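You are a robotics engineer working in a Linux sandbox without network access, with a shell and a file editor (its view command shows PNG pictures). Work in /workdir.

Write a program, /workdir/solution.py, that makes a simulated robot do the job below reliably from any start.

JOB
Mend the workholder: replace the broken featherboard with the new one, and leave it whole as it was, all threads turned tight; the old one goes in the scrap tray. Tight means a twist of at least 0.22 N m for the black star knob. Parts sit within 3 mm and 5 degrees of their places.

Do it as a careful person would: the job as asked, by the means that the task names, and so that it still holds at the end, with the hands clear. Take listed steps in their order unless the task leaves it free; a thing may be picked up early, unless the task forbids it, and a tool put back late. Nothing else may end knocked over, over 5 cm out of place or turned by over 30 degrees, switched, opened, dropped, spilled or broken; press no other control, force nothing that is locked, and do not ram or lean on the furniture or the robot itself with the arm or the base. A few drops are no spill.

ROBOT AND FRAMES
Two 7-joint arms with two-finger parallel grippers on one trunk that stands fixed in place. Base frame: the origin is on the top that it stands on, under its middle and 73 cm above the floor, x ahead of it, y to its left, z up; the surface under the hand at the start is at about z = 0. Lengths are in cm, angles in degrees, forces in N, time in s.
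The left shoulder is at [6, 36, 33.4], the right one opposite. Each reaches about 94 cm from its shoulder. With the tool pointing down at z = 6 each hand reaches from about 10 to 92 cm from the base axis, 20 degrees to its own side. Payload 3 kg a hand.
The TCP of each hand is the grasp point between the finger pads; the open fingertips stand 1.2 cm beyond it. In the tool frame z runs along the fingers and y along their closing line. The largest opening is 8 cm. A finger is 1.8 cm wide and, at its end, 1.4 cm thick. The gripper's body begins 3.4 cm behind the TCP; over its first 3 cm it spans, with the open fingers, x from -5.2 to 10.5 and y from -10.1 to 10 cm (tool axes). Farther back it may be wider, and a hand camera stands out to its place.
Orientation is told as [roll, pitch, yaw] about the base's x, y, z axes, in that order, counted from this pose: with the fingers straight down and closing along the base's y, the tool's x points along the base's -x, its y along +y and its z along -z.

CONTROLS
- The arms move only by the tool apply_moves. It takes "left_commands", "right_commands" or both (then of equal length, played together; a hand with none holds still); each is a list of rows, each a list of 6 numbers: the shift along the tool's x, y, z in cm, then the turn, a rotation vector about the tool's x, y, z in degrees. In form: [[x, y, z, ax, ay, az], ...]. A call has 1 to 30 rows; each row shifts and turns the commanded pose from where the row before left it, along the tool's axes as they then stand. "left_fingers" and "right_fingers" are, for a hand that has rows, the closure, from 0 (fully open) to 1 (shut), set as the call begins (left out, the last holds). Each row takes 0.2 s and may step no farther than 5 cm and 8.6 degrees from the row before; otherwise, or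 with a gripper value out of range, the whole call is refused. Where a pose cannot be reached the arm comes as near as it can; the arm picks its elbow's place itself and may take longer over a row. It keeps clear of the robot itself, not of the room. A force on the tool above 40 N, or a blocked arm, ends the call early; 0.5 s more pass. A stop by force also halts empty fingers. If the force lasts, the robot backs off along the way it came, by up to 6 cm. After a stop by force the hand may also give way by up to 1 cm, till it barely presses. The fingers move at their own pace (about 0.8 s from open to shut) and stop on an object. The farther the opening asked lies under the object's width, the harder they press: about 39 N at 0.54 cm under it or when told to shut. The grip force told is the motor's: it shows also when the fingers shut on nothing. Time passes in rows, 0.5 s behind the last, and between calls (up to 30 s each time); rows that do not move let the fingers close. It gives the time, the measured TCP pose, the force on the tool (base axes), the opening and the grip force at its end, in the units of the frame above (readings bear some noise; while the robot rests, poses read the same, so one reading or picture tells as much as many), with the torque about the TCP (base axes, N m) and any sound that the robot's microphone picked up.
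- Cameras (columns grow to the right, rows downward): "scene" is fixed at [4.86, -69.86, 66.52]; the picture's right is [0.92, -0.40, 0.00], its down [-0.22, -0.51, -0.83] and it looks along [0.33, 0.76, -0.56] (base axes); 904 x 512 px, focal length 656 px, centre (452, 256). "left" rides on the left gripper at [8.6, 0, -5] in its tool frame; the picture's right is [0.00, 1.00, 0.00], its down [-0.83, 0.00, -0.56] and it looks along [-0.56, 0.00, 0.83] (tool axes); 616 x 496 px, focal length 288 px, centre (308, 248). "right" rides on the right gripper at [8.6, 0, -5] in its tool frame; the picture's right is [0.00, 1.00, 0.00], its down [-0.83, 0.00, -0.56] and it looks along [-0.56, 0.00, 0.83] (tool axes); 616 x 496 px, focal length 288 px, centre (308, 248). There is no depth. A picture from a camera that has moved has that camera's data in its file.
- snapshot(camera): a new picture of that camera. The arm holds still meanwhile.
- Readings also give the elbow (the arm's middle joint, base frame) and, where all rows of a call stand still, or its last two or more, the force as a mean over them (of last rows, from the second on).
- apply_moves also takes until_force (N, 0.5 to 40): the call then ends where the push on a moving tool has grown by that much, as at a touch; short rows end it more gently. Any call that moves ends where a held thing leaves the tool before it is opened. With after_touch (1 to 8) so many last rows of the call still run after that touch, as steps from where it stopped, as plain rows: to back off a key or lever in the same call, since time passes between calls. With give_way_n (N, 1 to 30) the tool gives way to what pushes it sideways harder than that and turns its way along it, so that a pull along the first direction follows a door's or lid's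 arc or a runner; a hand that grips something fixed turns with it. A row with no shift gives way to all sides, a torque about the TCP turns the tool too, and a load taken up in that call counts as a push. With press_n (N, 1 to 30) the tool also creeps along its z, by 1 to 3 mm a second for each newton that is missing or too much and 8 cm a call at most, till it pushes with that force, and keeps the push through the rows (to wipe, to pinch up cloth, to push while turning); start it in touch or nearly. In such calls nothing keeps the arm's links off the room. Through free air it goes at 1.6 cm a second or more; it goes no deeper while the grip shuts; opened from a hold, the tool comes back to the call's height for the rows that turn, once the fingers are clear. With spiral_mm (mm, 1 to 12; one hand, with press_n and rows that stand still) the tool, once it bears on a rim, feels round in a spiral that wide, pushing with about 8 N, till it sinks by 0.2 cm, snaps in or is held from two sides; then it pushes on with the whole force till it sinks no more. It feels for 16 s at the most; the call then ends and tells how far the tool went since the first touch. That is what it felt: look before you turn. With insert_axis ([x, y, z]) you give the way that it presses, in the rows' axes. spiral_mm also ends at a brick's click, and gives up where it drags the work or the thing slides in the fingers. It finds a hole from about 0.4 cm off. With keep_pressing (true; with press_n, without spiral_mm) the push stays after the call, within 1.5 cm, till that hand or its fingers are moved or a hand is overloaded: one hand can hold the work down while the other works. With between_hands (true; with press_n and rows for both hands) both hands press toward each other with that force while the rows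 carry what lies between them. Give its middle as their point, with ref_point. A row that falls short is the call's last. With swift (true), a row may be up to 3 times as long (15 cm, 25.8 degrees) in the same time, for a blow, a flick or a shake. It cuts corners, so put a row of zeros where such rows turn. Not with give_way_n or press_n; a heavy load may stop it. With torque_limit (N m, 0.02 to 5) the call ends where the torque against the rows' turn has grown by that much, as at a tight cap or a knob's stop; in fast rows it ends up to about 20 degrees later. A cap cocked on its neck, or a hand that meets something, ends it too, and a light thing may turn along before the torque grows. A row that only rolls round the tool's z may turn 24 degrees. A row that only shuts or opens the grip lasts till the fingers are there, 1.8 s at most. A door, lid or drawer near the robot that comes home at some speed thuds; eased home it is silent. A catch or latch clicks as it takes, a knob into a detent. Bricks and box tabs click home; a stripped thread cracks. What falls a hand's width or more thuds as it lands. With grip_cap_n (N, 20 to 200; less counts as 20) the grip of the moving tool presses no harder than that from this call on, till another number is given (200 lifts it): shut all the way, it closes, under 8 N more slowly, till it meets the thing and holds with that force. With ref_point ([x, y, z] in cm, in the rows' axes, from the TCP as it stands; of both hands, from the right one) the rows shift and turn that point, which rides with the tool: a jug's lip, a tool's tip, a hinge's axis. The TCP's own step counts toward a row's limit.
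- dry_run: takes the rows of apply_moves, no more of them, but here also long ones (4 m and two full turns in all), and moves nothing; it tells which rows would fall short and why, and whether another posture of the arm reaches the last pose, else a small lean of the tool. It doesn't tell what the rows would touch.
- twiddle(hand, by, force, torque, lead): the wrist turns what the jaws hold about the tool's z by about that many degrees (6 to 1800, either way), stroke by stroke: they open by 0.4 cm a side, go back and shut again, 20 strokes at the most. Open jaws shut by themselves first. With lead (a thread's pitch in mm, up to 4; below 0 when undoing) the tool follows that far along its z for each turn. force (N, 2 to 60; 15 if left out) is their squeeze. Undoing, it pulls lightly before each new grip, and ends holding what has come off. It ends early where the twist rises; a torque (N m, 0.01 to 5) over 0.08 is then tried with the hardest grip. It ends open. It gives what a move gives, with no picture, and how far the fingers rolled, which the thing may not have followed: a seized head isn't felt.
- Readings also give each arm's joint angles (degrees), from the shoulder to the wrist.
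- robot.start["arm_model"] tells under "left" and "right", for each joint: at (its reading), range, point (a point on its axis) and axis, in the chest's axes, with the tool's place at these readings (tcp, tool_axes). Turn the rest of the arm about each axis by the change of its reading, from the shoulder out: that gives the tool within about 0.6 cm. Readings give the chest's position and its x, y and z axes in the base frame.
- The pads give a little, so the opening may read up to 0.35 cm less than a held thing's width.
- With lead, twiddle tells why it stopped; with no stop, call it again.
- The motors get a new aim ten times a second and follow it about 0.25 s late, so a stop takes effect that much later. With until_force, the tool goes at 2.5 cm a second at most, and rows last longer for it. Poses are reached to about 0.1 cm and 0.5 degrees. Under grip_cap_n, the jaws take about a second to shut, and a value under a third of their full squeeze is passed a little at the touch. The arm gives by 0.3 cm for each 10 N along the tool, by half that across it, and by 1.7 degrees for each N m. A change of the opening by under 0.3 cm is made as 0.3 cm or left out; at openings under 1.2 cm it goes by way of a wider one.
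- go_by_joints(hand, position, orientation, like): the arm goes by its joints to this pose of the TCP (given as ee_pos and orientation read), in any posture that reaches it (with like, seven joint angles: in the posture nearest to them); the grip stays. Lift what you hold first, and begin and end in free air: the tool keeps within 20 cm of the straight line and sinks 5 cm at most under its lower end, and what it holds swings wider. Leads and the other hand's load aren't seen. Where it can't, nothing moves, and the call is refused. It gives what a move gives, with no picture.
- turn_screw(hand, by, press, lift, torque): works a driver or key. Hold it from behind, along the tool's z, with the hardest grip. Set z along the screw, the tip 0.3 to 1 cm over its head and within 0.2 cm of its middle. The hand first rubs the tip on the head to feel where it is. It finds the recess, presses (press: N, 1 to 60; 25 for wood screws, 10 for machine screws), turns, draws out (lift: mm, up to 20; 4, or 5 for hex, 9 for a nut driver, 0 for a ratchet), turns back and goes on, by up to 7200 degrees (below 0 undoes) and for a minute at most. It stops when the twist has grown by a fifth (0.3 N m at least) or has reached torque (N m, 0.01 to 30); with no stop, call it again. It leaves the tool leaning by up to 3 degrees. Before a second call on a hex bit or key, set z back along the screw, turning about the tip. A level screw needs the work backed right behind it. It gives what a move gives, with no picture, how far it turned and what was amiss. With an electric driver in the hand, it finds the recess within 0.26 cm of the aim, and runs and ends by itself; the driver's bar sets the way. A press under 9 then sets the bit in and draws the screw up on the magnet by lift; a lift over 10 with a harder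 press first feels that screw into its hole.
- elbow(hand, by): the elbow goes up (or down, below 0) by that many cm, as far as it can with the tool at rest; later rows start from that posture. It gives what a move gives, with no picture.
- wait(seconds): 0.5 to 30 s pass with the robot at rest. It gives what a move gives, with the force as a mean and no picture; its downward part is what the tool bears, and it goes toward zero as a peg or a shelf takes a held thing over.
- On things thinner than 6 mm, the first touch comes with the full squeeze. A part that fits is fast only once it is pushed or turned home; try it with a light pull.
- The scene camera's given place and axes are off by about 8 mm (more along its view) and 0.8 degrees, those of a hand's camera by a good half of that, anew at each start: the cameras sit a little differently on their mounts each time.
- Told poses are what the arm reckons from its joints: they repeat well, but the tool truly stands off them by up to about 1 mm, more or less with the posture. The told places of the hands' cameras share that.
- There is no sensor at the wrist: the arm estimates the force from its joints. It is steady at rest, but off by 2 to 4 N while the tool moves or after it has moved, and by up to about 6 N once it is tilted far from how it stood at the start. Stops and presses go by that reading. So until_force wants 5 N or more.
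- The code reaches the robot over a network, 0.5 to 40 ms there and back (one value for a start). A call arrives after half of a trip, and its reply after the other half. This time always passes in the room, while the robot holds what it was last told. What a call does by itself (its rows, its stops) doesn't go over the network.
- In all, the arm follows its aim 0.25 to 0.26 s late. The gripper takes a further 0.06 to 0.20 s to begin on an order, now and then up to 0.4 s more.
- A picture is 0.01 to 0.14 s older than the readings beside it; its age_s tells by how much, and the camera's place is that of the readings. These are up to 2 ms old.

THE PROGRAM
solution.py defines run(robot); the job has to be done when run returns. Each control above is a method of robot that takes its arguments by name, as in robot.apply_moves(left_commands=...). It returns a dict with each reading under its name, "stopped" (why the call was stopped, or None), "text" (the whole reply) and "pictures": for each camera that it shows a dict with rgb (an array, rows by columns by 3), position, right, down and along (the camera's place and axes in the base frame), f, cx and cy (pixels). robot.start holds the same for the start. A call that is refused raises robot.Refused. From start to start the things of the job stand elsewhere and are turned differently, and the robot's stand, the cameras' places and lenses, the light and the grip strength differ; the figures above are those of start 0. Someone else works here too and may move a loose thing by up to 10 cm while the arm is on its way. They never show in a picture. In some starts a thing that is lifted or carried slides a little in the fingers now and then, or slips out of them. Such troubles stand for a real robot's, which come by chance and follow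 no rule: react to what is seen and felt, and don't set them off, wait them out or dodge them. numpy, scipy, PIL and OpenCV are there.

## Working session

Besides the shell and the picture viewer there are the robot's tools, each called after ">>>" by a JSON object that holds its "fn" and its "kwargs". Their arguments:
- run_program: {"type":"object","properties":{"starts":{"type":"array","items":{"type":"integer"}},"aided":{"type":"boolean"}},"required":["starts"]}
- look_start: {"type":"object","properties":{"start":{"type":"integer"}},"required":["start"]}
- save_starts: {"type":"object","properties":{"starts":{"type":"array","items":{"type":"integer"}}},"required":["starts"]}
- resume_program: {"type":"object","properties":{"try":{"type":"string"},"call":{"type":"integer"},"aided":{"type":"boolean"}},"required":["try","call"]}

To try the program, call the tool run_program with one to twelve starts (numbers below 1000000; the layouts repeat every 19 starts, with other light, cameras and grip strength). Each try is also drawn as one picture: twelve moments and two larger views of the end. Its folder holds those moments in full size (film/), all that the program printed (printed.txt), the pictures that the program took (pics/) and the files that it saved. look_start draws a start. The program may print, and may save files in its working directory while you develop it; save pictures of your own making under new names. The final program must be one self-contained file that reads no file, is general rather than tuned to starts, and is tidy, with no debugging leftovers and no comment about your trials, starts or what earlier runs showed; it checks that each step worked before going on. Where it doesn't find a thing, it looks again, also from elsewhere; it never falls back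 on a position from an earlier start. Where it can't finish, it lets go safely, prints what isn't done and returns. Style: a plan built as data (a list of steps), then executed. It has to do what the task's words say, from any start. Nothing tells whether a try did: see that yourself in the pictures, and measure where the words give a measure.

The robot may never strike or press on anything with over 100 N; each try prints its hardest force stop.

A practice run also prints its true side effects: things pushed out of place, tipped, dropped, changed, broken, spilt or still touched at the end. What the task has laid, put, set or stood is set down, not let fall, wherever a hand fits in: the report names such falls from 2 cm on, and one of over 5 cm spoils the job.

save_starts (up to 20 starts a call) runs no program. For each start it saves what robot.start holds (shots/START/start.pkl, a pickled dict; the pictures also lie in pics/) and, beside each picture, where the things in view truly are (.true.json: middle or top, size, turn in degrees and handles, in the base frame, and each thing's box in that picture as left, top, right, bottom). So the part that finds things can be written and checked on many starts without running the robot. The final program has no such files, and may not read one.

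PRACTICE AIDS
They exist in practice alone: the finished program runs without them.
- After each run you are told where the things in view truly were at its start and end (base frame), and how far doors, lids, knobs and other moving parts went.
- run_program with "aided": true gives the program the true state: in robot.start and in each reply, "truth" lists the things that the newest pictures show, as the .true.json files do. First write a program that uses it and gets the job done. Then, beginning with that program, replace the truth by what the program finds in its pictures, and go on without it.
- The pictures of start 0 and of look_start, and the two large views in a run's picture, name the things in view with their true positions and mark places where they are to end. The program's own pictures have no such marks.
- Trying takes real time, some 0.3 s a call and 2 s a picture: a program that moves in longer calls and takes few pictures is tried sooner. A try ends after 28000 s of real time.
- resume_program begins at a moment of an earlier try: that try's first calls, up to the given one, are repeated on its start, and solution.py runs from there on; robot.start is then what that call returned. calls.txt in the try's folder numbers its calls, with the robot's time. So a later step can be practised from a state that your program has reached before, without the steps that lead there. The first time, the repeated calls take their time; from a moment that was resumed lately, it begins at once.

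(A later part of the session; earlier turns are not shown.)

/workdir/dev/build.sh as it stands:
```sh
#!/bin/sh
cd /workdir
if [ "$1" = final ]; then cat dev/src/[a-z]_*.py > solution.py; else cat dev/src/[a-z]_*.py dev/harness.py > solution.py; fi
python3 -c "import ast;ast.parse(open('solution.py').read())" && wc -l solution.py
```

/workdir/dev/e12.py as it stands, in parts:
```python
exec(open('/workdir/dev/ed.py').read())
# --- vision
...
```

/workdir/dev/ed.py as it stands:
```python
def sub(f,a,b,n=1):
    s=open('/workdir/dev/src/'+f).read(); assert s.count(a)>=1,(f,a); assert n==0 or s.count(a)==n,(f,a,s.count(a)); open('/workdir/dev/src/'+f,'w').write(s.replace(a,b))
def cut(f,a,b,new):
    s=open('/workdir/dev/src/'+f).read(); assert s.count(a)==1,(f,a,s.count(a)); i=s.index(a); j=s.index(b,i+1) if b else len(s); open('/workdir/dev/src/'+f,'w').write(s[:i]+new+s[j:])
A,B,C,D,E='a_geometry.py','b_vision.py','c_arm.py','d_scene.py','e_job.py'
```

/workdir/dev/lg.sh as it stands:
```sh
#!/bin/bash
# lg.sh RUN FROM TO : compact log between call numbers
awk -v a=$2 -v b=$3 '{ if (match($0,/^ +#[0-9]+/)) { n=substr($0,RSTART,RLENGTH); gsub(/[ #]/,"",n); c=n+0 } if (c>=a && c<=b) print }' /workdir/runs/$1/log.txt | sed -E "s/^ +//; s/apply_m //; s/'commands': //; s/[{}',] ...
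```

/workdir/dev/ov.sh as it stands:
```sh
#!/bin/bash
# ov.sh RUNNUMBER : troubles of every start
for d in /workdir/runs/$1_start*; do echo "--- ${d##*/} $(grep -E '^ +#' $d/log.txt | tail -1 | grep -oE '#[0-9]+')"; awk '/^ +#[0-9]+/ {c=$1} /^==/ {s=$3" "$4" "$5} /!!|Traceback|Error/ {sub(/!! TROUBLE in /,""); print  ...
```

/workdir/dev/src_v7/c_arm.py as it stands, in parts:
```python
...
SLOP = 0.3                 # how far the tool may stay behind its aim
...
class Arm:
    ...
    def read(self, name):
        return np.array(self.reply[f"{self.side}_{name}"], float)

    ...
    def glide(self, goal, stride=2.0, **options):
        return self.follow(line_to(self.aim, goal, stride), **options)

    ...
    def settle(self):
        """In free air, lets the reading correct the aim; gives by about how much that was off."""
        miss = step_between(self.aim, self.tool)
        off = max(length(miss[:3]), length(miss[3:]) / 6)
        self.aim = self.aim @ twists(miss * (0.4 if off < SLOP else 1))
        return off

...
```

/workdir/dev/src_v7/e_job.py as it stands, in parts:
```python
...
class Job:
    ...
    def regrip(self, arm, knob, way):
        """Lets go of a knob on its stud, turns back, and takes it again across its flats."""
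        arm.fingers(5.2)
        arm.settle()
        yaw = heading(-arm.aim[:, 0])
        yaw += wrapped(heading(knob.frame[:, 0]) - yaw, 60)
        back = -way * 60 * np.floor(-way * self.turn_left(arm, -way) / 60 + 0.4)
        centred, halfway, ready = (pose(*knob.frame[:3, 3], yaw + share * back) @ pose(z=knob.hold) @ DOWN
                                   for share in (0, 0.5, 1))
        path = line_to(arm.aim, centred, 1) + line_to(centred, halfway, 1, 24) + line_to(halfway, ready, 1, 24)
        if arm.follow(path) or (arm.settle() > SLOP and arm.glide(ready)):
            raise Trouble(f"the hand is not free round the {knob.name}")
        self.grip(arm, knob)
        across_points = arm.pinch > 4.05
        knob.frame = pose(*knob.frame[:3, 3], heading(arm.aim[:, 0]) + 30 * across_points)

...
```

>>> {"fn": "run_program", "kwargs": {"starts": [76,77,78,79,80,81,82,83,84,85,86,87], "aided": true}}

```text
start 76: the program ran to its end; ended at 918 s after 450 calls; force stops 0; side effects: none; picture: runs/028_start76/film.png
truly, at the start (base frame, cm): new featherboard middle [20.1, -15.5, 0.7], turned 40.0 degrees; walnut spacer middle [40.5, 5.5, 4.2], turned -90.0 degrees; orange featherboard middle [40.5, 2.1, 5.9], turned -90.0 degrees; thick brass washer middle [40.5, 9.5, 7.0], turned -90.0 degrees; thick brass washer middle [40.5, 1.5, 7.0], turned -90.0 degrees; black star knob middle [40.5, 9.5, 8.7], turned -90.0 degrees; black star knob middle [40.5, 1.5, 8.7], turned -90.0 degrees; broken featherboard middle [40.5, 2.1, 2.5], turned -90.0 degrees; feather scrap top [48.2, 34.5, 0.4], turned -74.0 degrees; featherboard leaflet middle [66.5, 2.3, 13.3], turned -92.0 degrees; scrap tray middle [48.2, 34.5, 1.5], turned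 -74.0 degrees
truly, at the end (base frame, cm): new featherboard middle [40.4, 2.0, 2.5], turned -90.0 degrees; walnut spacer middle [40.4, 5.6, 4.2], turned -90.0 degrees; orange featherboard middle [40.4, 2.0, 5.9], turned -90.0 degrees; thick brass washer middle [40.5, 9.6, 7.0], turned -66.0 degrees; thick brass washer middle [40.6, 1.5, 7.0], turned -91.0 degrees; black star knob middle [40.5, 9.5, 8.7], turned 117.0 degrees; black star knob middle [40.5, 1.5, 8.7], turned 111.0 degrees; broken featherboard middle [48.3, 34.5, 1.1], turned 16.0 degrees; feather scrap top [48.2, 34.5, 0.4], turned -74.0 degrees
The workholder is mended.

start 77: the program ran to its end; ended at 1008 s after 474 calls; force stops 0; side effects: none; picture: runs/028_start77/film.png
truly, at the start (base frame, cm): new featherboard middle [31.0, -30.3, 0.7], turned -103.0 degrees; orange featherboard middle [35.5, -2.9, 5.9], turned -90.0 degrees; thick brass washer middle [35.5, 4.5, 7.0], turned -90.0 degrees; thick brass washer middle [35.5, -3.5, 7.0], turned -90.0 degrees; black star knob middle [35.5, 4.5, 8.7], turned -90.0 degrees; black star knob middle [35.5, -3.5, 8.7], turned -90.0 degrees; broken featherboard middle [35.5, -2.9, 2.5], turned -90.0 degrees; feather scrap top [25.2, 18.2, 0.4], turned -75.0 degrees; featherboard leaflet middle [55.6, -3.5, 13.3], turned -82.0 degrees; scrap tray middle [25.2, 18.2, 1.5], turned -75.0 degrees
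truly, at the end (base frame, cm): new featherboard middle [35.5, -3.0, 2.5], turned -90.0 degrees; walnut spacer middle [35.5, 0.5, 4.2], turned -90.0 degrees; orange featherboard middle [35.6, -3.0, 5.9], turned -90.0 degrees; thick brass washer middle [35.5, 4.5, 7.0], turned -82.0 degrees; thick brass washer middle [35.4, -3.5, 7.0], turned -97.0 degrees; black star knob middle [35.5, 4.5, 8.7], turned 116.0 degrees; black star knob middle [35.5, -3.5, 8.7], turned 117.0 degrees; broken featherboard middle [25.2, 18.3, 1.1], turned -165.0 degrees; feather scrap top [25.2, 18.2, 0.4], turned -75.0 degrees
The workholder is mended.

start 78: the program ran to its end; ended at 972 s after 469 calls; force stops 0; side effects: none; picture: runs/028_start78/film.png
truly, at the start (base frame, cm): new featherboard middle [29.2, -1.5, 0.7], turned 121.0 degrees; walnut spacer middle [35.5, 25.5, 4.2], turned -90.0 degrees; orange featherboard middle [35.5, 22.1, 5.9], turned -90.0 degrees; thick brass washer middle [35.5, 29.5, 7.0], turned -90.0 degrees; thick brass washer middle [35.5, 21.5, 7.0], turned -90.0 degrees; black star knob middle [35.5, 29.5, 8.7], turned -90.0 degrees; black star knob middle [35.5, 21.5, 8.7], turned -90.0 degrees; broken featherboard middle [35.5, 22.1, 2.5], turned -90.0 degrees; feather scrap top [36.4, 50.4, 0.4], turned -91.0 degrees; scrap tray middle [36.4, 50.4, 1.5], turned -91.0 degrees; featherboard leaflet middle [57.9, 18.5, 13.3], turned -102.0 degrees
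truly, at the end (base frame, cm): new featherboard middle [35.5, 22.0, 2.5], turned -90.0 degrees; walnut spacer middle [35.5, 25.4, 4.2], turned -90.0 degrees; orange featherboard middle [35.6, 22.0, 5.9], turned -89.0 degrees; thick brass washer middle [35.5, 29.4, 7.0], turned -82.0 degrees; thick brass washer middle [35.5, 21.5, 7.0], turned -99.0 degrees; black star knob middle [35.5, 29.5, 8.7], turned 3.0 degrees; black star knob middle [35.5, 21.5, 8.7], turned 59.0 degrees; broken featherboard middle [36.6, 50.4, 1.1], turned -1.0 degrees; feather scrap top [36.4, 50.4, 0.4], turned -91.0 degrees
The workholder is mended.

start 79: the program ran to its end; ended at 957 s after 470 calls; force stops 0; side effects: none; picture: runs/028_start79/film.png
truly, at the start (base frame, cm): new featherboard middle [41.0, -37.4, 0.7], turned -111.0 degrees; walnut spacer middle [40.5, -4.5, 4.2], turned -90.0 degrees; orange featherboard middle [40.5, -7.9, 5.9], turned -90.0 degrees; thick brass washer middle [40.5, -0.5, 7.0], turned -90.0 degrees; thick brass washer middle [40.5, -8.5, 7.0], turned -90.0 degrees; black star knob middle [40.5, -0.5, 8.7], turned -90.0 degrees; black star knob middle [40.5, -8.5, 8.7], turned -90.0 degrees; broken featherboard middle [40.5, -7.9, 2.5], turned -90.0 degrees; featherboard leaflet middle [64.6, 4.1, 13.3], turned -93.0 degrees; scrap tray middle [34.1, 23.5, 1.5], turned -70.0 degrees
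truly, at the end (base frame, cm): new featherboard middle [40.5, -7.9, 2.5], turned -90.0 degrees; walnut spacer middle [40.6, -4.4, 4.2], turned -90.0 degrees; orange featherboard middle [40.6, -7.9, 5.9], turned -90.0 degrees; thick brass washer middle [40.5, -0.5, 7.0], turned -84.0 degrees; thick brass washer middle [40.6, -8.5, 7.0], turned -22.0 degrees; black star knob middle [40.5, -0.5, 8.7], turned 115.0 degrees; black star knob middle [40.5, -8.5, 8.7], turned -60.0 degrees; broken featherboard middle [34.1, 23.5, 1.1], turned -161.0 degrees; feather scrap top [34.1, 23.5, 0.4], turned -70.0 degrees
The workholder is mended.

start 80: the program ran to its end; ended at 978 s after 454 calls; force stops 0; side effects: none; picture: runs/028_start80/film.png
truly, at the start (base frame, cm): new featherboard middle [11.6, 14.8, 0.7], turned 51.0 degrees; walnut spacer middle [25.5, 3.5, 4.2], turned -135.0 degrees; orange featherboard middle [23.0, 1.1, 5.9], turned -135.0 degrees; thick brass washer middle [28.3, 6.4, 7.0], turned -135.0 degrees; thick brass washer middle [22.6, 0.7, 7.0], turned -135.0 degrees; black star knob middle [28.3, 6.4, 8.7], turned -135.0 degrees; black star knob middle [22.6, 0.7, 8.7], turned -135.0 degrees; broken featherboard middle [23.0, 1.1, 2.5], turned -135.0 degrees; feather scrap top [42.5, 27.6, 0.4], turned -165.0 degrees; featherboard leaflet middle [44.9, -12.9, 13.3], turned -135.0 degrees; scrap tray middle [42.5, 27.6, 1.5], turned -165.0 degrees
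truly, at the end (base frame, cm): new featherboard middle [23.0, 1.1, 2.5], turned -135.0 degrees; walnut spacer middle [25.5, 3.5, 4.2], turned -135.0 degrees; orange featherboard middle [23.1, 1.1, 5.9], turned -135.0 degrees; thick brass washer middle [28.2, 6.4, 7.0], turned -136.0 degrees; thick brass washer middle [22.7, 0.6, 7.0], turned -142.0 degrees; black star knob middle [28.3, 6.4, 8.7], turned 13.0 degrees; black star knob middle [22.6, 0.7, 8.7], turned -168.0 degrees; broken featherboard middle [42.3, 27.4, 1.1], turned 106.0 degrees; feather scrap top [42.5, 27.6, 0.4], turned -165.0 degrees
The workholder is mended.

start 81: the program ran to its end; ended at 875 s after 430 calls; force stops 0; side effects: none; picture: runs/028_start81/film.png
truly, at the start (base frame, cm): new featherboard middle [41.5, -14.9, 0.7], turned -60.0 degrees; walnut spacer middle [40.5, 20.5, 4.2], turned -90.0 degrees; orange featherboard middle [40.5, 17.1, 5.9], turned -90.0 degrees; thick brass washer middle [40.5, 24.5, 7.0], turned -90.0 degrees; thick brass washer middle [40.5, 16.5, 7.0], turned -90.0 degrees; black star knob middle [40.5, 24.5, 8.7], turned -90.0 degrees; black star knob middle [40.5, 16.5, 8.7], turned -90.0 degrees; broken featherboard middle [40.5, 17.1, 2.5], turned -90.0 degrees; feather scrap top [35.3, 40.2, 0.4], turned -68.0 degrees; scrap tray middle [35.3, 40.2, 1.5], turned -68.0 degrees; featherboard leaflet middle [64.0, 26.2, 13.3], turned -90.0 degrees
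truly, at the end (base frame, cm): new featherboard middle [40.4, 17.1, 2.5], turned -90.0 degrees; walnut spacer middle [40.4, 20.6, 4.2], turned -90.0 degrees; orange featherboard middle [40.4, 17.1, 5.9], turned -90.0 degrees; thick brass washer middle [40.5, 24.6, 7.0], turned -97.0 degrees; thick brass washer middle [40.5, 16.6, 7.0], turned -97.0 degrees; black star knob middle [40.5, 24.5, 8.7], turned -18.0 degrees; black star knob middle [40.5, 16.5, 8.7], turned 14.0 degrees; broken featherboard middle [35.2, 40.4, 1.1], turned -158.0 degrees; feather scrap top [35.3, 40.2, 0.4], turned -68.0 degrees
The workholder is mended.

start 82: the program ran to its end; ended at 879 s after 432 calls; force stops 0; side effects: none; picture: runs/028_start82/film.png
truly, at the start (base frame, cm): new featherboard middle [38.8, -21.7, 0.7], turned -75.0 degrees; walnut spacer middle [40.5, 10.5, 4.2], turned -90.0 degrees; orange featherboard middle [40.5, 7.1, 5.9], turned -90.0 degrees; thick brass washer middle [40.5, 14.5, 7.0], turned -90.0 degrees; thick brass washer middle [40.5, 6.5, 7.0], turned -90.0 degrees; black star knob middle [40.5, 14.5, 8.7], turned -90.0 degrees; black star knob middle [40.5, 6.5, 8.7], turned -90.0 degrees; broken featherboard middle [40.5, 7.1, 2.5], turned -90.0 degrees; feather scrap top [53.1, 32.4, 0.4], turned -95.0 degrees; scrap tray middle [53.1, 32.4, 1.5], turned -95.0 degrees; featherboard leaflet middle [63.6, 1.5, 13.3], turned -94.0 degrees
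truly, at the end (base frame, cm): new featherboard middle [40.5, 7.1, 2.5], turned -90.0 degrees; walnut spacer middle [40.6, 10.6, 4.2], turned -90.0 degrees; orange featherboard middle [40.6, 7.1, 5.9], turned -90.0 degrees; thick brass washer middle [40.5, 14.6, 7.0], turned -99.0 degrees; thick brass washer middle [40.6, 6.5, 7.0], turned -89.0 degrees; black star knob middle [40.5, 14.5, 8.7], turned -122.0 degrees; black star knob middle [40.5, 6.5, 8.7], turned 179.0 degrees; broken featherboard middle [53.1, 32.3, 1.1], turned -5.0 degrees; feather scrap top [53.1, 32.4, 0.4], turned -95.0 degrees
The workholder is mended.

start 83: the program ran to its end; ended at 934 s after 447 calls; force stops 2, the hardest at 42 N; side effects: none; picture: runs/028_start83/film.png
truly, at the start (base frame, cm): new featherboard middle [20.7, 11.6, 0.7], turned 50.0 degrees; walnut spacer middle [35.5, 40.5, 4.2], turned -90.0 degrees; orange featherboard middle [35.5, 37.1, 5.9], turned -90.0 degrees; thick brass washer middle [35.5, 44.5, 7.0], turned -90.0 degrees; thick brass washer middle [35.5, 36.5, 7.0], turned -90.0 degrees; black star knob middle [35.5, 44.5, 8.7], turned -90.0 degrees; black star knob middle [35.5, 36.5, 8.7], turned -90.0 degrees; broken featherboard middle [35.5, 37.1, 2.5], turned -90.0 degrees; featherboard leaflet middle [59.1, 44.5, 13.3], turned -91.0 degrees
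truly, at the end (base frame, cm): new featherboard middle [35.5, 37.1, 2.5], turned -90.0 degrees; walnut spacer middle [35.4, 40.5, 4.2], turned -90.0 degrees; orange featherboard middle [35.5, 37.0, 5.9], turned -90.0 degrees; thick brass washer middle [35.5, 44.6, 7.0], turned 81.0 degrees; thick brass washer middle [35.5, 36.5, 7.0], turned -16.0 degrees; black star knob middle [35.5, 44.5, 8.7], turned -64.0 degrees; black star knob middle [35.5, 36.5, 8.7], turned 165.0 degrees; broken featherboard middle [21.6, 65.9, 1.1], turned -145.0 degrees; feather scrap top [21.7, 65.9, 0.4], turned -56.0 degrees
The workholder is mended.

start 84: the program ran to its end; ended at 900 s after 444 calls; force stops 0; side effects: none; picture: runs/028_start84/film.png
truly, at the start (base frame, cm): new featherboard middle [34.2, -27.4, 0.7], turned 164.0 degrees; walnut spacer middle [40.5, -4.5, 4.2], turned -90.0 degrees; orange featherboard middle [40.5, -7.9, 5.9], turned -90.0 degrees; thick brass washer middle [40.5, -0.5, 7.0], turned -90.0 degrees; thick brass washer middle [40.5, -8.5, 7.0], turned -90.0 degrees; black star knob middle [40.5, -0.5, 8.7], turned -90.0 degrees; black star knob middle [40.5, -8.5, 8.7], turned -90.0 degrees; broken featherboard middle [40.5, -7.9, 2.5], turned -90.0 degrees; feather scrap top [26.7, 17.8, 0.4], turned -87.0 degrees; featherboard leaflet middle [60.6, -8.4, 13.3], turned -77.0 degrees
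truly, at the end (base frame, cm): new featherboard middle [40.5, -7.9, 2.5], turned -90.0 degrees; walnut spacer middle [40.5, -4.4, 4.2], turned -90.0 degrees; orange featherboard middle [40.5, -7.9, 5.9], turned -90.0 degrees; thick brass washer middle [40.5, -0.6, 7.0], turned -88.0 degrees; thick brass washer middle [40.5, -8.4, 7.0], turned -37.0 degrees; black star knob middle [40.5, -0.5, 8.7], turned 118.0 degrees; black star knob middle [40.5, -8.5, 8.7], turned 56.0 degrees; broken featherboard middle [27.0, 18.0, 1.1], turned -177.0 degrees; feather scrap top [26.7, 17.8, 0.4], turned -87.0 degrees
The workholder is mended.

start 85: the program ran to its end; ended at 1018 s after 470 calls; force stops 0; side effects: none; picture: runs/028_start85/film.png
truly, at the start (base frame, cm): new featherboard middle [19.6, -15.2, 0.7], turned 140.0 degrees; walnut spacer middle [32.5, 10.6, 4.2], turned -135.0 degrees; orange featherboard middle [30.1, 8.2, 5.9], turned -135.0 degrees; thick brass washer middle [35.4, 13.4, 7.0], turned -135.0 degrees; thick brass washer middle [29.7, 7.8, 7.0], turned -135.0 degrees; black star knob middle [35.4, 13.4, 8.7], turned -135.0 degrees; black star knob middle [29.7, 7.8, 8.7], turned -135.0 degrees; broken featherboard middle [30.1, 8.2, 2.5], turned -135.0 degrees; feather scrap top [52.6, 34.3, 0.4], turned -138.0 degrees; featherboard leaflet middle [51.9, -6.4, 13.3], turned -133.0 degrees; scrap tray middle [52.6, 34.3, 1.5], turned -138.0 degrees
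truly, at the end (base frame, cm): new featherboard middle [30.0, 8.2, 2.5], turned -135.0 degrees; walnut spacer middle [32.5, 10.7, 4.2], turned -135.0 degrees; orange featherboard middle [30.1, 8.3, 5.9], turned -136.0 degrees; thick brass washer middle [35.4, 13.4, 7.0], turned -135.0 degrees; thick brass washer middle [29.7, 7.9, 7.0], turned 98.0 degrees; black star knob middle [35.4, 13.4, 8.7], turned -112.0 degrees; black star knob middle [29.7, 7.8, 8.7], turned -109.0 degrees; broken featherboard middle [52.8, 34.4, 1.1], turned -48.0 degrees
The workholder is mended.

start 86: the program ran to its end; ended at 1221 s after 533 calls; force stops 0; side effects: none; picture: runs/028_start86/film.png
truly, at the start (base frame, cm): new featherboard middle [43.5, -35.0, 0.7], turned -158.0 degrees; walnut spacer middle [40.5, -4.5, 4.2], turned -90.0 degrees; orange featherboard middle [40.5, -7.9, 5.9], turned -90.0 degrees; thick brass washer middle [40.5, -0.5, 7.0], turned -90.0 degrees; thick brass washer middle [40.5, -8.5, 7.0], turned -90.0 degrees; black star knob middle [40.5, -0.5, 8.7], turned -90.0 degrees; black star knob middle [40.5, -8.5, 8.7], turned -90.0 degrees; broken featherboard middle [40.5, -7.9, 2.5], turned -90.0 degrees; feather scrap top [40.4, 17.8, 0.4], turned -108.0 degrees; featherboard leaflet middle [68.1, -3.4, 13.3], turned -90.0 degrees; scrap tray middle [40.4, 17.8, 1.5], turned -108.0 degrees
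truly, at the end (base frame, cm): new featherboard middle [40.5, -8.0, 2.5], turned -90.0 degrees; walnut spacer middle [40.4, -4.4, 4.2], turned -90.0 degrees; orange featherboard middle [40.5, -7.9, 5.9], turned -90.0 degrees; thick brass washer middle [40.5, -0.5, 7.0], turned -90.0 degrees; thick brass washer middle [40.5, -8.4, 7.0], turned 73.0 degrees; black star knob middle [40.5, -0.5, 8.7], turned -2.0 degrees; black star knob middle [40.5, -8.5, 8.7], turned 120.0 degrees; broken featherboard middle [40.3, 17.8, 1.1], turned -18.0 degrees; feather scrap top [40.4, 17.8, 0.4], turned -108.0 degrees
The workholder is mended.

start 87: the program ran to its end; ended at 1167 s after 543 calls; force stops 0; side effects: none; picture: runs/028_start87/film.png
truly, at the start (base frame, cm): new featherboard middle [27.7, 33.6, 0.7], turned 159.0 degrees; walnut spacer middle [53.7, 31.8, 4.2], turned -135.0 degrees; orange featherboard middle [51.3, 29.4, 5.9], turned -135.0 degrees; thick brass washer middle [56.6, 34.6, 7.0], turned -135.0 degrees; thick brass washer middle [50.9, 29.0, 7.0], turned -135.0 degrees; black star knob middle [56.6, 34.6, 8.7], turned -135.0 degrees; black star knob middle [50.9, 29.0, 8.7], turned -135.0 degrees; broken featherboard middle [51.3, 29.4, 2.5], turned -135.0 degrees; feather scrap top [71.9, 56.3, 0.4], turned -124.0 degrees; featherboard leaflet middle [62.4, 13.4, 13.3], turned -138.0 degrees; scrap tray middle [71.9, 56.3, 1.5], turned -124.0 degrees
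truly, at the end (base frame, cm): new featherboard middle [51.4, 29.4, 2.5], turned -135.0 degrees; walnut spacer middle [53.8, 31.8, 4.2], turned -135.0 degrees; orange featherboard middle [51.4, 29.4, 5.9], turned -135.0 degrees; thick brass washer middle [56.6, 34.7, 7.0], turned -143.0 degrees; thick brass washer middle [51.0, 29.0, 7.0], turned -172.0 degrees; black star knob middle [56.6, 34.6, 8.7], turned 70.0 degrees; black star knob middle [50.9, 29.0, 8.7], turned 14.0 degrees; broken featherboard middle [72.1, 56.4, 1.1], turned -34.0 degrees; feather scrap top [71.9, 56.3, 0.4], turned -124.0 degrees
The workholder is mended.
```

```bash
cd /workdir; N=6 dev/ov.sh 028 | cut -c1-150
```

```text
--- 028_start76 #450
--- 028_start77 #474
--- 028_start78 #469
  #66 [put_aside rear knob] set_down right table  : the rear knob left the fingers
--- 028_start79 #470
  #294 [fit front washer] take front washer studs : the fingers did not get the front washer, or not it alone
--- 028_start80 #454
--- 028_start81 #430
--- 028_start82 #432
--- 028_start83 #447
--- 028_start84 #444
--- 028_start85 #470
  #301 [fit front washer] take front washer studs : the fingers did not get the front washer, or not it alone
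--- 028_start86 #533
  #199 [put_aside spacer call] set_down left table  : the spacer left the fingers
  #301 [fit front washer] take front washer studs : the front washer left the fingers
  #363 [screw_on front knob] start_thread left front knob : the thread did not take the front knob
  #426 [screw_on rear knob] take rear knob studs : the rear knob left the fingers
--- 028_start87 #542
  #73 [put_aside rear knob] set_down left table  : the rear knob left the fingers
  #284 [fit new fb] !! REFUSED go_by_joints it found no way there; nothing moved
  #343 [fit orange fb] take orange fb studs : the orange fb left the fingers
  #374 [fit front washer] take front washer studs : the fingers did not get the front washer, or not it alone
```

```bash
cd /workdir; W=150 dev/lg.sh 028_start79 288 302 | grep -v search | cut -c1-150; echo; grep -B3 -A1 -E "STOP.*(40 N|above|overload|force on the tool (was|went|rose))" runs/028_start83/log.txt | grep -E '^ +#' | sed -E "s/ q \[[^]]*\]//; s/[{}',]//g" | cut -c1-260 | head; echo; W=170 dev/lg.sh 028_start86 352 364 | grep -v search
```

```text
#288 snap s039
T orange fb 40.6 -7.9 5.9 -90 0
> sight left orange fb  (True ([40.59 -4.48 5.2] -89.8 0.0))
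== attempt fit front washer call 288
> route front washer studs ((left 0 ([-0 0 1.35] -75 0.0)) None)
#289 go_by_j l position: [30.63 -25.54 13.5] like: [68 33 -0 101 -0 45 -97] t557.1 [30.58 -25.51 13.54] [-0.2 0 -164.9] F [0.9 1.2 2.2] w 6.66 
#290 snap s040
> sight left front washer  (True ([30.71 -25.53 0] -89.8 0.0))
#291 l 1 fingers: 0.49 t560 [30.6 -25.49 13.53] [-0.1 -0.1 -164.7] F [0.7 0.9 2.3] w 4.06 
#292 l 6 t561.9 [30.8 -25.54 4.97] [-0.1 -0.1 -164.7] F [0.6 0.5 -1.4] w 4.06 
#293 l 10 uf: 9 t564.4 [30.74 -25.59 1.36] [-0.1 -0.1 -164.7] F [-0.7 -1.2 0.7] w 4.06 
#294 l 1 fingers: 1 t565.7 [30.73 -25.6 1.36] [-0.1 -0.1 -164.7] F [-0.8 -1.1 0.6] w 0 
!! TROUBLE in take front washer studs : the fingers did not get the front washer or not it alone
#295 l 1 fingers: 0.84 t567 [30.73 -25.6 1.36] [-0.1 -0.1 -164.7] F [-0.8 -1.1 0.6] w 1.29 
#296 l 5 t568.5 [30.8 -25.52 13.54] [-0.1 -0.1 -164.7] F [0.6 -1.9 3.2] w 1.29 
?? crossing options 15 cost 3.18 legs 1
#297 go_by_j l position: [39.12 21.27 56] like: [24 -17 0 101 -0 118 0] t572.9 [39.13 21.3 56.02] [-0.2 21.8 -24.1] F [0.2 -0.2 0.6] w 1.29 
#298 go_by_j r position: [35.6 -26.57 24] like: [18 -36 0 167 -0 49 -150] t577.1 [35.59 -26.58 24.04] [0.1 0 167.9] F [-0.8 0.8 -0.7] w 6.65 
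#299 snap s041
T thick brass washer 26.6 -17.1 0.4 -101 0
#300 go_by_j r position: [33.83 -30.17 30] like: [12 -49 -0 165 -0 64 -56] t581.8 [33.88 -30.16 29.96] [-0.1 -0.1 68.1] F [-0.4 -1 -1.2] w 6.65 
#301 snap s042
#302 go_by_j r position: [36.47 -22.88 24] like: [23 -31 -0 164 0 47 55] t587 [36.48 -22.86 24.03] [-0.1 -0.1 -32.1] F [0.7 -1.3 0.4] w 6.65 

    #402 apply_m l commands: 1 t829.0 [35.46 44.51 10.25] [0.2 0.3 -147.7] F [10.4 -0.6 -1.5] Mz 0.19 w 3.75 
    #403 apply_m l commands: 1 fingers: 0.35 t830.4 [35.46 44.5 10.24] [0.1 0.2 -147.6] F [-0.6 1.7 1.2] Mz 0.12 w 5.24 
    #404 apply_m l commands: 13 t833.5 [35.27 44.65 10.39] [0.1 -0.1 93.1] F [0.9 2.6 -0.3] Mz -0.09 w 5.24 
    #405 apply_m l commands: 1 fingers: 1.0 t834.4 [35.51 44.65 10.45] [0.0 -0.2 92.3] F [0.1 2.9 1.7] Mz -0.09 w 3.75 STOP stopped in row 1 (left hand): the force on the tool passed its limit at 40 N (the readings are from after the stop); the commanded pose 

#352 l 6 t704 [30.2 -25.11 4.99] [0 0.2 -149.6] F [0.4 -1.7 -0.7] w 4.98 
#353 l 7 uf: 9 t705.9 [30.27 -25.14 2.15] [0 0.2 -149.6] F [-0.5 -2.4 1] w 4.98 
#354 l 1 fingers: 1 t707.4 [30.27 -25.13 2.16] [0 0.2 -149.6] F [-0.6 -2.4 1] w 3.76 
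#355 l 10 t709.9 [30.27 -25.1 13.49] [0 0.2 -149.6] F [-0.3 -1.8 0.2] w 3.76 
#356 go_by_j l position: [40.46 -8.44 13.5] like: [52 19 0 125 0 36 22] t713.4 [40.52 -8.44 13.53] [-0.1 0 -30.6] F [0.3 -1.4 -0.8] w 3.76 
#357 snap s054
T black star knob 40.6 -8.5 12.7 149 0
> remeasure left  ([40.47 -4.4 0] -90.1 0.0)
> look_in_hand left ([-0.16 0.04 2.25] [0.2 -0.1 -120.2] 0.2)
#358 l 1 t715.9 [40.31 -8.35 13.53] [-0.1 0 -30.1] F [-0.4 -1.5 -1.2] w 3.76 
#359 l 3 t717 [40.3 -8.36 11.5] [-0.1 0.4 -29.8] F [0.5 -2.1 0.4] w 3.76 
#360 l 3 uf: 8 t718.1 [40.28 -8.32 11] [-0.1 0.4 -29.8] F [1 -1.8 0.4] w 3.76 
#361 l 8 uf: 8 t719.8 [40.31 -8.36 10.49] [-0.1 0.4 -29.8] F [-0.5 -0.7 1.5] w 3.76 STOP r6 touch
#362 l 24 press_n: 5 t725.1 [40.66 -8.6 10.48] [0.1 0.9 142.9] F [5.1 -3.6 4.3] w 3.76 
#363 l 5 uf: 8 t726.7 [40.58 -8.51 10.89] [-0.2 0.2 143.2] F [0.4 -1.5 -1.1] w 3.76 
!! TROUBLE in start_thread left front knob : the thread did not take the front knob
#364 l 6 uf: 25 t728.4 [40.53 -8.48 13.3] [-0.2 0.2 143.2] F [0.3 -1.4 -0.7] w 3.76 
```

```bash
cd /workdir; python3 - <<'E'
exec(open('/workdir/dev/ed.py').read())
sub(E,'''(arm.settle() > SLOP and arm.glide(ready))''','''(arm.settle() > SLOP / 2 and arm.glide(ready))''')
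E
dev/build.sh
```

```text
2099 solution.py
```

>>> {"fn": "run_program", "kwargs": {"starts": [88,89,90,91,92,93,94,95,96,97,98,99], "aided": true}}

```text
start 88: the program ran to its end; ended at 988 s after 458 calls; force stops 0; side effects: none; picture: runs/029_start88/film.png
truly, at the start (base frame, cm): new featherboard middle [26.6, -11.0, 0.7], turned 81.0 degrees; walnut spacer middle [40.5, -4.5, 4.2], turned -90.0 degrees; orange featherboard middle [40.5, -7.9, 5.9], turned -90.0 degrees; thick brass washer middle [40.5, -0.5, 7.0], turned -90.0 degrees; thick brass washer middle [40.5, -8.5, 7.0], turned -90.0 degrees; black star knob middle [40.5, -0.5, 8.7], turned -90.0 degrees; black star knob middle [40.5, -8.5, 8.7], turned -90.0 degrees; broken featherboard middle [40.5, -7.9, 2.5], turned -90.0 degrees; feather scrap top [37.1, 18.2, 0.4], turned -88.0 degrees; featherboard leaflet middle [65.7, -19.2, 13.3], turned -87.0 degrees; scrap tray middle [37.1, 18.2, 1.5], turned -88.0 degrees
truly, at the end (base frame, cm): new featherboard middle [40.5, -8.0, 2.5], turned -90.0 degrees; walnut spacer middle [40.4, -4.4, 4.2], turned -90.0 degrees; orange featherboard middle [40.4, -7.9, 5.9], turned -90.0 degrees; thick brass washer middle [40.5, -0.4, 7.0], turned -89.0 degrees; thick brass washer middle [40.4, -8.5, 7.0], turned -98.0 degrees; black star knob middle [40.5, -0.5, 8.7], turned 115.0 degrees; black star knob middle [40.5, -8.5, 8.7], turned 176.0 degrees; broken featherboard middle [36.9, 18.2, 1.1], turned -179.0 degrees; feather scrap top [37.1, 18.2, 0.4], turned -88.0 degrees
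The workholder is mended.

start 89: the program ran to its end; ended at 1048 s after 489 calls; force stops 0; side effects: none; picture: runs/029_start89/film.png
truly, at the start (base frame, cm): new featherboard middle [20.2, 20.1, 0.7], turned 46.0 degrees; walnut spacer middle [40.5, 45.5, 4.2], turned -90.0 degrees; orange featherboard middle [40.5, 42.1, 5.9], turned -90.0 degrees; thick brass washer middle [40.5, 49.5, 7.0], turned -90.0 degrees; thick brass washer middle [40.5, 41.5, 7.0], turned -90.0 degrees; black star knob middle [40.5, 49.5, 8.7], turned -90.0 degrees; black star knob middle [40.5, 41.5, 8.7], turned -90.0 degrees; broken featherboard middle [40.5, 42.1, 2.5], turned -90.0 degrees; feather scrap top [28.7, 73.4, 0.4], turned -78.0 degrees; featherboard leaflet middle [60.0, 40.4, 13.3], turned -95.0 degrees; scrap tray middle [28.7, 73.4, 1.5], turned -78.0 degrees
truly, at the end (base frame, cm): new featherboard middle [40.5, 42.1, 2.5], turned -90.0 degrees; walnut spacer middle [40.5, 45.6, 4.2], turned -90.0 degrees; orange featherboard middle [40.5, 42.2, 5.9], turned -90.0 degrees; thick brass washer middle [40.5, 49.6, 7.0], turned -98.0 degrees; thick brass washer middle [40.6, 41.5, 7.0], turned -97.0 degrees; black star knob middle [40.5, 49.5, 8.7], turned -1.0 degrees; black star knob middle [40.5, 41.5, 8.7], turned 58.0 degrees; broken featherboard middle [28.7, 73.4, 1.1], turned 12.0 degrees; feather scrap top [28.7, 73.4, 0.4], turned -78.0 degrees
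The workholder is mended.

start 90: the program ran to its end; ended at 1033 s after 458 calls; force stops 0; side effects: none; picture: runs/029_start90/film.png
truly, at the start (base frame, cm): new featherboard middle [24.4, -13.5, 0.7], turned -65.0 degrees; walnut spacer middle [40.5, 5.5, 4.2], turned -90.0 degrees; orange featherboard middle [40.5, 2.1, 5.9], turned -90.0 degrees; thick brass washer middle [40.5, 9.5, 7.0], turned -90.0 degrees; thick brass washer middle [40.5, 1.5, 7.0], turned -90.0 degrees; black star knob middle [40.5, 9.5, 8.7], turned -90.0 degrees; black star knob middle [40.5, 1.5, 8.7], turned -90.0 degrees; broken featherboard middle [40.5, 2.1, 2.5], turned -90.0 degrees; feather scrap top [40.0, 35.0, 0.4], turned -91.0 degrees; featherboard leaflet middle [66.6, 7.5, 13.3], turned -88.0 degrees; scrap tray middle [40.0, 35.0, 1.5], turned -91.0 degrees
truly, at the end (base frame, cm): new featherboard middle [40.5, 2.1, 2.5], turned -90.0 degrees; walnut spacer middle [40.5, 5.5, 4.2], turned -90.0 degrees; orange featherboard middle [40.6, 2.2, 5.9], turned -89.0 degrees; thick brass washer middle [40.5, 9.5, 7.0], turned -90.0 degrees; thick brass washer middle [40.5, 1.5, 7.0], turned -90.0 degrees; black star knob middle [40.5, 9.5, 8.7], turned 110.0 degrees; black star knob middle [40.5, 1.5, 8.7], turned 120.0 degrees; broken featherboard middle [40.3, 35.0, 1.1], turned -1.0 degrees; feather scrap top [40.0, 35.0, 0.4], turned -91.0 degrees
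The workholder is mended.

start 91: the program ran to its end; ended at 944 s after 432 calls; force stops 0; side effects: none; picture: runs/029_start91/film.png
truly, at the start (base frame, cm): new featherboard middle [37.3, -0.7, 0.7], turned 31.0 degrees; walnut spacer middle [40.5, 25.5, 4.2], turned -90.0 degrees; orange featherboard middle [40.5, 22.1, 5.9], turned -90.0 degrees; thick brass washer middle [40.5, 29.5, 7.0], turned -90.0 degrees; thick brass washer middle [40.5, 21.5, 7.0], turned -90.0 degrees; black star knob middle [40.5, 29.5, 8.7], turned -90.0 degrees; black star knob middle [40.5, 21.5, 8.7], turned -90.0 degrees; broken featherboard middle [40.5, 22.1, 2.5], turned -90.0 degrees; feather scrap top [30.1, 55.0, 0.4], turned -114.0 degrees; featherboard leaflet middle [65.1, 11.2, 13.3], turned -91.0 degrees; scrap tray middle [30.1, 55.0, 1.5], turned -114.0 degrees
truly, at the end (base frame, cm): new featherboard middle [40.5, 22.1, 2.5], turned -90.0 degrees; walnut spacer middle [40.6, 25.5, 4.2], turned -90.0 degrees; orange featherboard middle [40.5, 22.0, 5.9], turned -90.0 degrees; thick brass washer middle [40.5, 29.4, 7.0], turned 9.0 degrees; thick brass washer middle [40.5, 21.4, 7.0], turned -98.0 degrees; black star knob middle [40.5, 29.5, 8.7], turned 117.0 degrees; black star knob middle [40.5, 21.5, 8.7], turned 116.0 degrees; broken featherboard middle [30.1, 55.0, 1.1], turned -24.0 degrees; feather scrap top [30.1, 55.0, 0.4], turned -114.0 degrees
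The workholder is mended.

start 92: the program ran to its end; ended at 1048 s after 483 calls; force stops 0; side effects: none; picture: runs/029_start92/film.png
truly, at the start (base frame, cm): new featherboard middle [28.1, -30.0, 0.7], turned 81.0 degrees; walnut spacer middle [40.5, -4.5, 4.2], turned -90.0 degrees; orange featherboard middle [40.5, -7.9, 5.9], turned -90.0 degrees; thick brass washer middle [40.5, -0.5, 7.0], turned -90.0 degrees; thick brass washer middle [40.5, -8.5, 7.0], turned -90.0 degrees; black star knob middle [40.5, -0.5, 8.7], turned -90.0 degrees; black star knob middle [40.5, -8.5, 8.7], turned -90.0 degrees; broken featherboard middle [40.5, -7.9, 2.5], turned -90.0 degrees; feather scrap top [27.0, 20.3, 0.4], turned -77.0 degrees; featherboard leaflet middle [60.7, -9.8, 13.3], turned -84.0 degrees; scrap tray middle [27.0, 20.3, 1.5], turned -77.0 degrees
truly, at the end (base frame, cm): new featherboard middle [40.4, -7.9, 2.5], turned -90.0 degrees; walnut spacer middle [40.4, -4.4, 4.2], turned -90.0 degrees; orange featherboard middle [40.4, -7.9, 5.9], turned -90.0 degrees; thick brass washer middle [40.5, -0.4, 7.0], turned -91.0 degrees; thick brass washer middle [40.5, -8.5, 7.0], turned -99.0 degrees; black star knob middle [40.5, -0.5, 8.7], turned 114.0 degrees; black star knob middle [40.5, -8.5, 8.7], turned 121.0 degrees; broken featherboard middle [27.1, 20.4, 1.1], turned -167.0 degrees; feather scrap top [27.0, 20.3, 0.4], turned -77.0 degrees
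The workholder is mended.

start 93: the program ran to its end; ended at 1155 s after 499 calls; force stops 0; side effects: none; picture: runs/029_start93/film.png
truly, at the start (base frame, cm): new featherboard middle [27.3, -31.2, 0.7], turned -34.0 degrees; walnut spacer middle [40.5, 5.5, 4.2], turned -90.0 degrees; orange featherboard middle [40.5, 2.1, 5.9], turned -90.0 degrees; thick brass washer middle [40.5, 9.5, 7.0], turned -90.0 degrees; thick brass washer middle [40.5, 1.5, 7.0], turned -90.0 degrees; black star knob middle [40.5, 9.5, 8.7], turned -90.0 degrees; black star knob middle [40.5, 1.5, 8.7], turned -90.0 degrees; broken featherboard middle [40.5, 2.1, 2.5], turned -90.0 degrees; feather scrap top [39.5, 32.1, 0.4], turned -90.0 degrees; scrap tray middle [39.5, 32.1, 1.5], turned -90.0 degrees; featherboard leaflet middle [59.7, 3.3, 13.3], turned -92.0 degrees
truly, at the end (base frame, cm): new featherboard middle [40.5, 2.1, 2.5], turned -90.0 degrees; walnut spacer middle [40.4, 5.6, 4.2], turned -90.0 degrees; orange featherboard middle [40.5, 2.1, 5.9], turned -90.0 degrees; thick brass washer middle [40.5, 9.6, 7.0], turned -98.0 degrees; thick brass washer middle [40.5, 1.6, 7.0], turned -97.0 degrees; black star knob middle [40.5, 9.5, 8.7], turned 177.0 degrees; black star knob middle [40.5, 1.5, 8.7], turned 110.0 degrees; broken featherboard middle [39.4, 32.2, 1.1], turned 180.0 degrees; feather scrap top [39.5, 32.1, 0.4], turned -90.0 degrees
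The workholder is mended.

start 94: the program ran to its end; ended at 1019 s after 458 calls; force stops 0; side effects: none; picture: runs/029_start94/film.png
truly, at the start (base frame, cm): new featherboard middle [26.8, -18.4, 0.7], turned -71.0 degrees; walnut spacer middle [40.5, -4.5, 4.2], turned -90.0 degrees; orange featherboard middle [40.5, -7.9, 5.9], turned -90.0 degrees; thick brass washer middle [40.5, -0.5, 7.0], turned -90.0 degrees; thick brass washer middle [40.5, -8.5, 7.0], turned -90.0 degrees; black star knob middle [40.5, -0.5, 8.7], turned -90.0 degrees; black star knob middle [40.5, -8.5, 8.7], turned -90.0 degrees; broken featherboard middle [40.5, -7.9, 2.5], turned -90.0 degrees; feather scrap top [33.6, 19.4, 0.4], turned -114.0 degrees; featherboard leaflet middle [63.7, -8.2, 13.3], turned -91.0 degrees; scrap tray middle [33.6, 19.4, 1.5], turned -114.0 degrees
truly, at the end (base frame, cm): new featherboard middle [40.6, -7.9, 2.5], turned -90.0 degrees; walnut spacer middle [40.6, -4.4, 4.2], turned -90.0 degrees; orange featherboard middle [40.6, -7.8, 5.9], turned -90.0 degrees; thick brass washer middle [40.6, -0.5, 7.0], turned -38.0 degrees; thick brass washer middle [40.6, -8.5, 7.0], turned -97.0 degrees; black star knob middle [40.5, -0.5, 8.7], turned 174.0 degrees; black star knob middle [40.5, -8.5, 8.7], turned 58.0 degrees; broken featherboard middle [33.7, 19.5, 1.1], turned 156.0 degrees; feather scrap top [33.6, 19.4, 0.4], turned -114.0 degrees
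The workholder is mended.

start 95: the program ran to its end; ended at 1060 s after 482 calls; force stops 0; side effects: none; picture: runs/029_start95/film.png
truly, at the start (base frame, cm): new featherboard middle [20.1, -15.5, 0.7], turned 40.0 degrees; walnut spacer middle [40.5, 5.5, 4.2], turned -90.0 degrees; orange featherboard middle [40.5, 2.1, 5.9], turned -90.0 degrees; thick brass washer middle [40.5, 9.5, 7.0], turned -90.0 degrees; thick brass washer middle [40.5, 1.5, 7.0], turned -90.0 degrees; black star knob middle [40.5, 9.5, 8.7], turned -90.0 degrees; black star knob middle [40.5, 1.5, 8.7], turned -90.0 degrees; broken featherboard middle [40.5, 2.1, 2.5], turned -90.0 degrees; feather scrap top [48.2, 34.5, 0.4], turned -74.0 degrees; scrap tray middle [48.2, 34.5, 1.5], turned -74.0 degrees; featherboard leaflet middle [66.5, 2.3, 13.3], turned -92.0 degrees
truly, at the end (base frame, cm): new featherboard middle [40.4, 2.0, 2.5], turned -90.0 degrees; walnut spacer middle [40.5, 5.4, 4.2], turned -90.0 degrees; orange featherboard middle [40.6, 2.0, 5.9], turned -90.0 degrees; thick brass washer middle [40.6, 9.5, 7.0], turned -67.0 degrees; thick brass washer middle [40.5, 1.4, 7.0], turned -99.0 degrees; black star knob middle [40.5, 9.5, 8.7], turned 115.0 degrees; black star knob middle [40.5, 1.5, 8.7], turned 115.0 degrees; broken featherboard middle [48.3, 34.4, 1.1], turned 16.0 degrees; feather scrap top [48.2, 34.5, 0.4], turned -74.0 degrees
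The workholder is mended.

start 96: the program ran to its end; ended at 1098 s after 503 calls; force stops 0; side effects: none; picture: runs/029_start96/film.png
truly, at the start (base frame, cm): new featherboard middle [31.0, -30.3, 0.7], turned -103.0 degrees; walnut spacer middle [35.5, 0.5, 4.2], turned -90.0 degrees; orange featherboard middle [35.5, -2.9, 5.9], turned -90.0 degrees; thick brass washer middle [35.5, 4.5, 7.0], turned -90.0 degrees; thick brass washer middle [35.5, -3.5, 7.0], turned -90.0 degrees; black star knob middle [35.5, 4.5, 8.7], turned -90.0 degrees; black star knob middle [35.5, -3.5, 8.7], turned -90.0 degrees; broken featherboard middle [35.5, -2.9, 2.5], turned -90.0 degrees; feather scrap top [25.2, 18.2, 0.4], turned -75.0 degrees; featherboard leaflet middle [55.6, -3.5, 13.3], turned -82.0 degrees; scrap tray middle [25.2, 18.2, 1.5], turned -75.0 degrees
truly, at the end (base frame, cm): new featherboard middle [35.4, -3.0, 2.5], turned -90.0 degrees; walnut spacer middle [35.4, 0.5, 4.2], turned -90.0 degrees; orange featherboard middle [35.4, -3.0, 5.9], turned -90.0 degrees; thick brass washer middle [35.5, 4.4, 7.0], turned -128.0 degrees; thick brass washer middle [35.6, -3.5, 7.0], turned -99.0 degrees; black star knob middle [35.5, 4.5, 8.7], turned 172.0 degrees; black star knob middle [35.5, -3.5, 8.7], turned 60.0 degrees; broken featherboard middle [25.9, 18.3, 1.1], turned 14.0 degrees; feather scrap top [25.2, 18.2, 0.4], turned -75.0 degrees
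The workholder is mended.

start 97: the program ran to its end; ended at 1170 s after 508 calls; force stops 0; side effects: none; picture: runs/029_start97/film.png
truly, at the start (base frame, cm): new featherboard middle [29.2, -1.4, 0.7], turned 121.0 degrees; walnut spacer middle [35.5, 25.5, 4.2], turned -90.0 degrees; orange featherboard middle [35.5, 22.1, 5.9], turned -90.0 degrees; thick brass washer middle [35.5, 29.5, 7.0], turned -90.0 degrees; thick brass washer middle [35.5, 21.5, 7.0], turned -90.0 degrees; black star knob middle [35.5, 29.5, 8.7], turned -90.0 degrees; black star knob middle [35.5, 21.5, 8.7], turned -90.0 degrees; broken featherboard middle [35.5, 22.1, 2.5], turned -90.0 degrees; feather scrap top [36.4, 50.4, 0.4], turned -90.0 degrees; featherboard leaflet middle [57.9, 18.5, 13.3], turned -102.0 degrees; scrap tray middle [36.4, 50.4, 1.5], turned -90.0 degrees
truly, at the end (base frame, cm): new featherboard middle [35.5, 22.1, 2.5], turned -91.0 degrees; walnut spacer middle [35.5, 25.5, 4.2], turned -90.0 degrees; orange featherboard middle [35.5, 22.2, 5.9], turned -90.0 degrees; thick brass washer middle [35.4, 29.6, 7.0], turned -74.0 degrees; thick brass washer middle [35.5, 21.6, 7.0], turned -98.0 degrees; black star knob middle [35.5, 29.5, 8.7], turned -2.0 degrees; black star knob middle [35.5, 21.5, 8.7], turned -96.0 degrees; broken featherboard middle [36.4, 50.4, 1.1], turned 0.0 degrees; feather scrap top [36.4, 50.4, 0.4], turned -90.0 degrees
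The workholder is mended.

start 98: the program ran to its end; ended at 1075 s after 487 calls; force stops 0; side effects: none; picture: runs/029_start98/film.png
truly, at the start (base frame, cm): new featherboard middle [41.0, -37.4, 0.7], turned -111.0 degrees; orange featherboard middle [40.5, -7.9, 5.9], turned -90.0 degrees; black star knob middle [40.5, -0.5, 8.7], turned -90.0 degrees; black star knob middle [40.5, -8.5, 8.7], turned -90.0 degrees; broken featherboard middle [40.5, -7.9, 2.5], turned -90.0 degrees; feather scrap top [34.1, 23.5, 0.4], turned -70.0 degrees; featherboard leaflet middle [64.6, 4.1, 13.3], turned -93.0 degrees; scrap tray middle [34.1, 23.5, 1.5], turned -70.0 degrees
truly, at the end (base frame, cm): new featherboard middle [40.4, -7.9, 2.5], turned -90.0 degrees; walnut spacer middle [40.6, -4.4, 4.2], turned -90.0 degrees; orange featherboard middle [40.6, -7.9, 5.9], turned -90.0 degrees; thick brass washer middle [40.6, -0.5, 7.0], turned -99.0 degrees; thick brass washer middle [40.6, -8.5, 7.0], turned -82.0 degrees; black star knob middle [40.5, -0.5, 8.7], turned 115.0 degrees; black star knob middle [40.5, -8.5, 8.7], turned -65.0 degrees; broken featherboard middle [34.3, 23.5, 1.1], turned -160.0 degrees; feather scrap top [34.1, 23.5, 0.4], turned -70.0 degrees
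The workholder is mended.

start 99: the program ran to its end; ended at 1276 s after 514 calls; force stops 0; side effects: none; picture: runs/029_start99/film.png
truly, at the start (base frame, cm): new featherboard middle [11.6, 14.8, 0.7], turned 51.0 degrees; walnut spacer middle [25.5, 3.5, 4.2], turned -135.0 degrees; orange featherboard middle [23.0, 1.1, 5.9], turned -135.0 degrees; thick brass washer middle [28.3, 6.4, 7.0], turned -135.0 degrees; thick brass washer middle [22.6, 0.7, 7.0], turned -135.0 degrees; black star knob middle [28.3, 6.4, 8.7], turned -135.0 degrees; black star knob middle [22.6, 0.7, 8.7], turned -135.0 degrees; broken featherboard middle [23.0, 1.1, 2.5], turned -135.0 degrees; feather scrap top [42.5, 27.6, 0.4], turned -165.0 degrees; featherboard leaflet middle [44.9, -12.9, 13.3], turned -135.0 degrees; scrap tray middle [42.5, 27.6, 1.5], turned -165.0 degrees
truly, at the end (base frame, cm): new featherboard middle [23.0, 1.1, 2.5], turned -135.0 degrees; walnut spacer middle [25.4, 3.5, 4.2], turned -135.0 degrees; orange featherboard middle [23.1, 1.2, 5.9], turned -135.0 degrees; thick brass washer middle [28.2, 6.3, 7.0], turned -124.0 degrees; thick brass washer middle [22.6, 0.6, 7.0], turned -141.0 degrees; black star knob middle [28.3, 6.4, 8.7], turned 12.0 degrees; black star knob middle [22.6, 0.7, 8.7], turned -166.0 degrees; broken featherboard middle [42.2, 27.3, 1.1], turned 106.0 degrees; feather scrap top [42.5, 27.6, 0.4], turned -165.0 degrees
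The workholder is mended.
```

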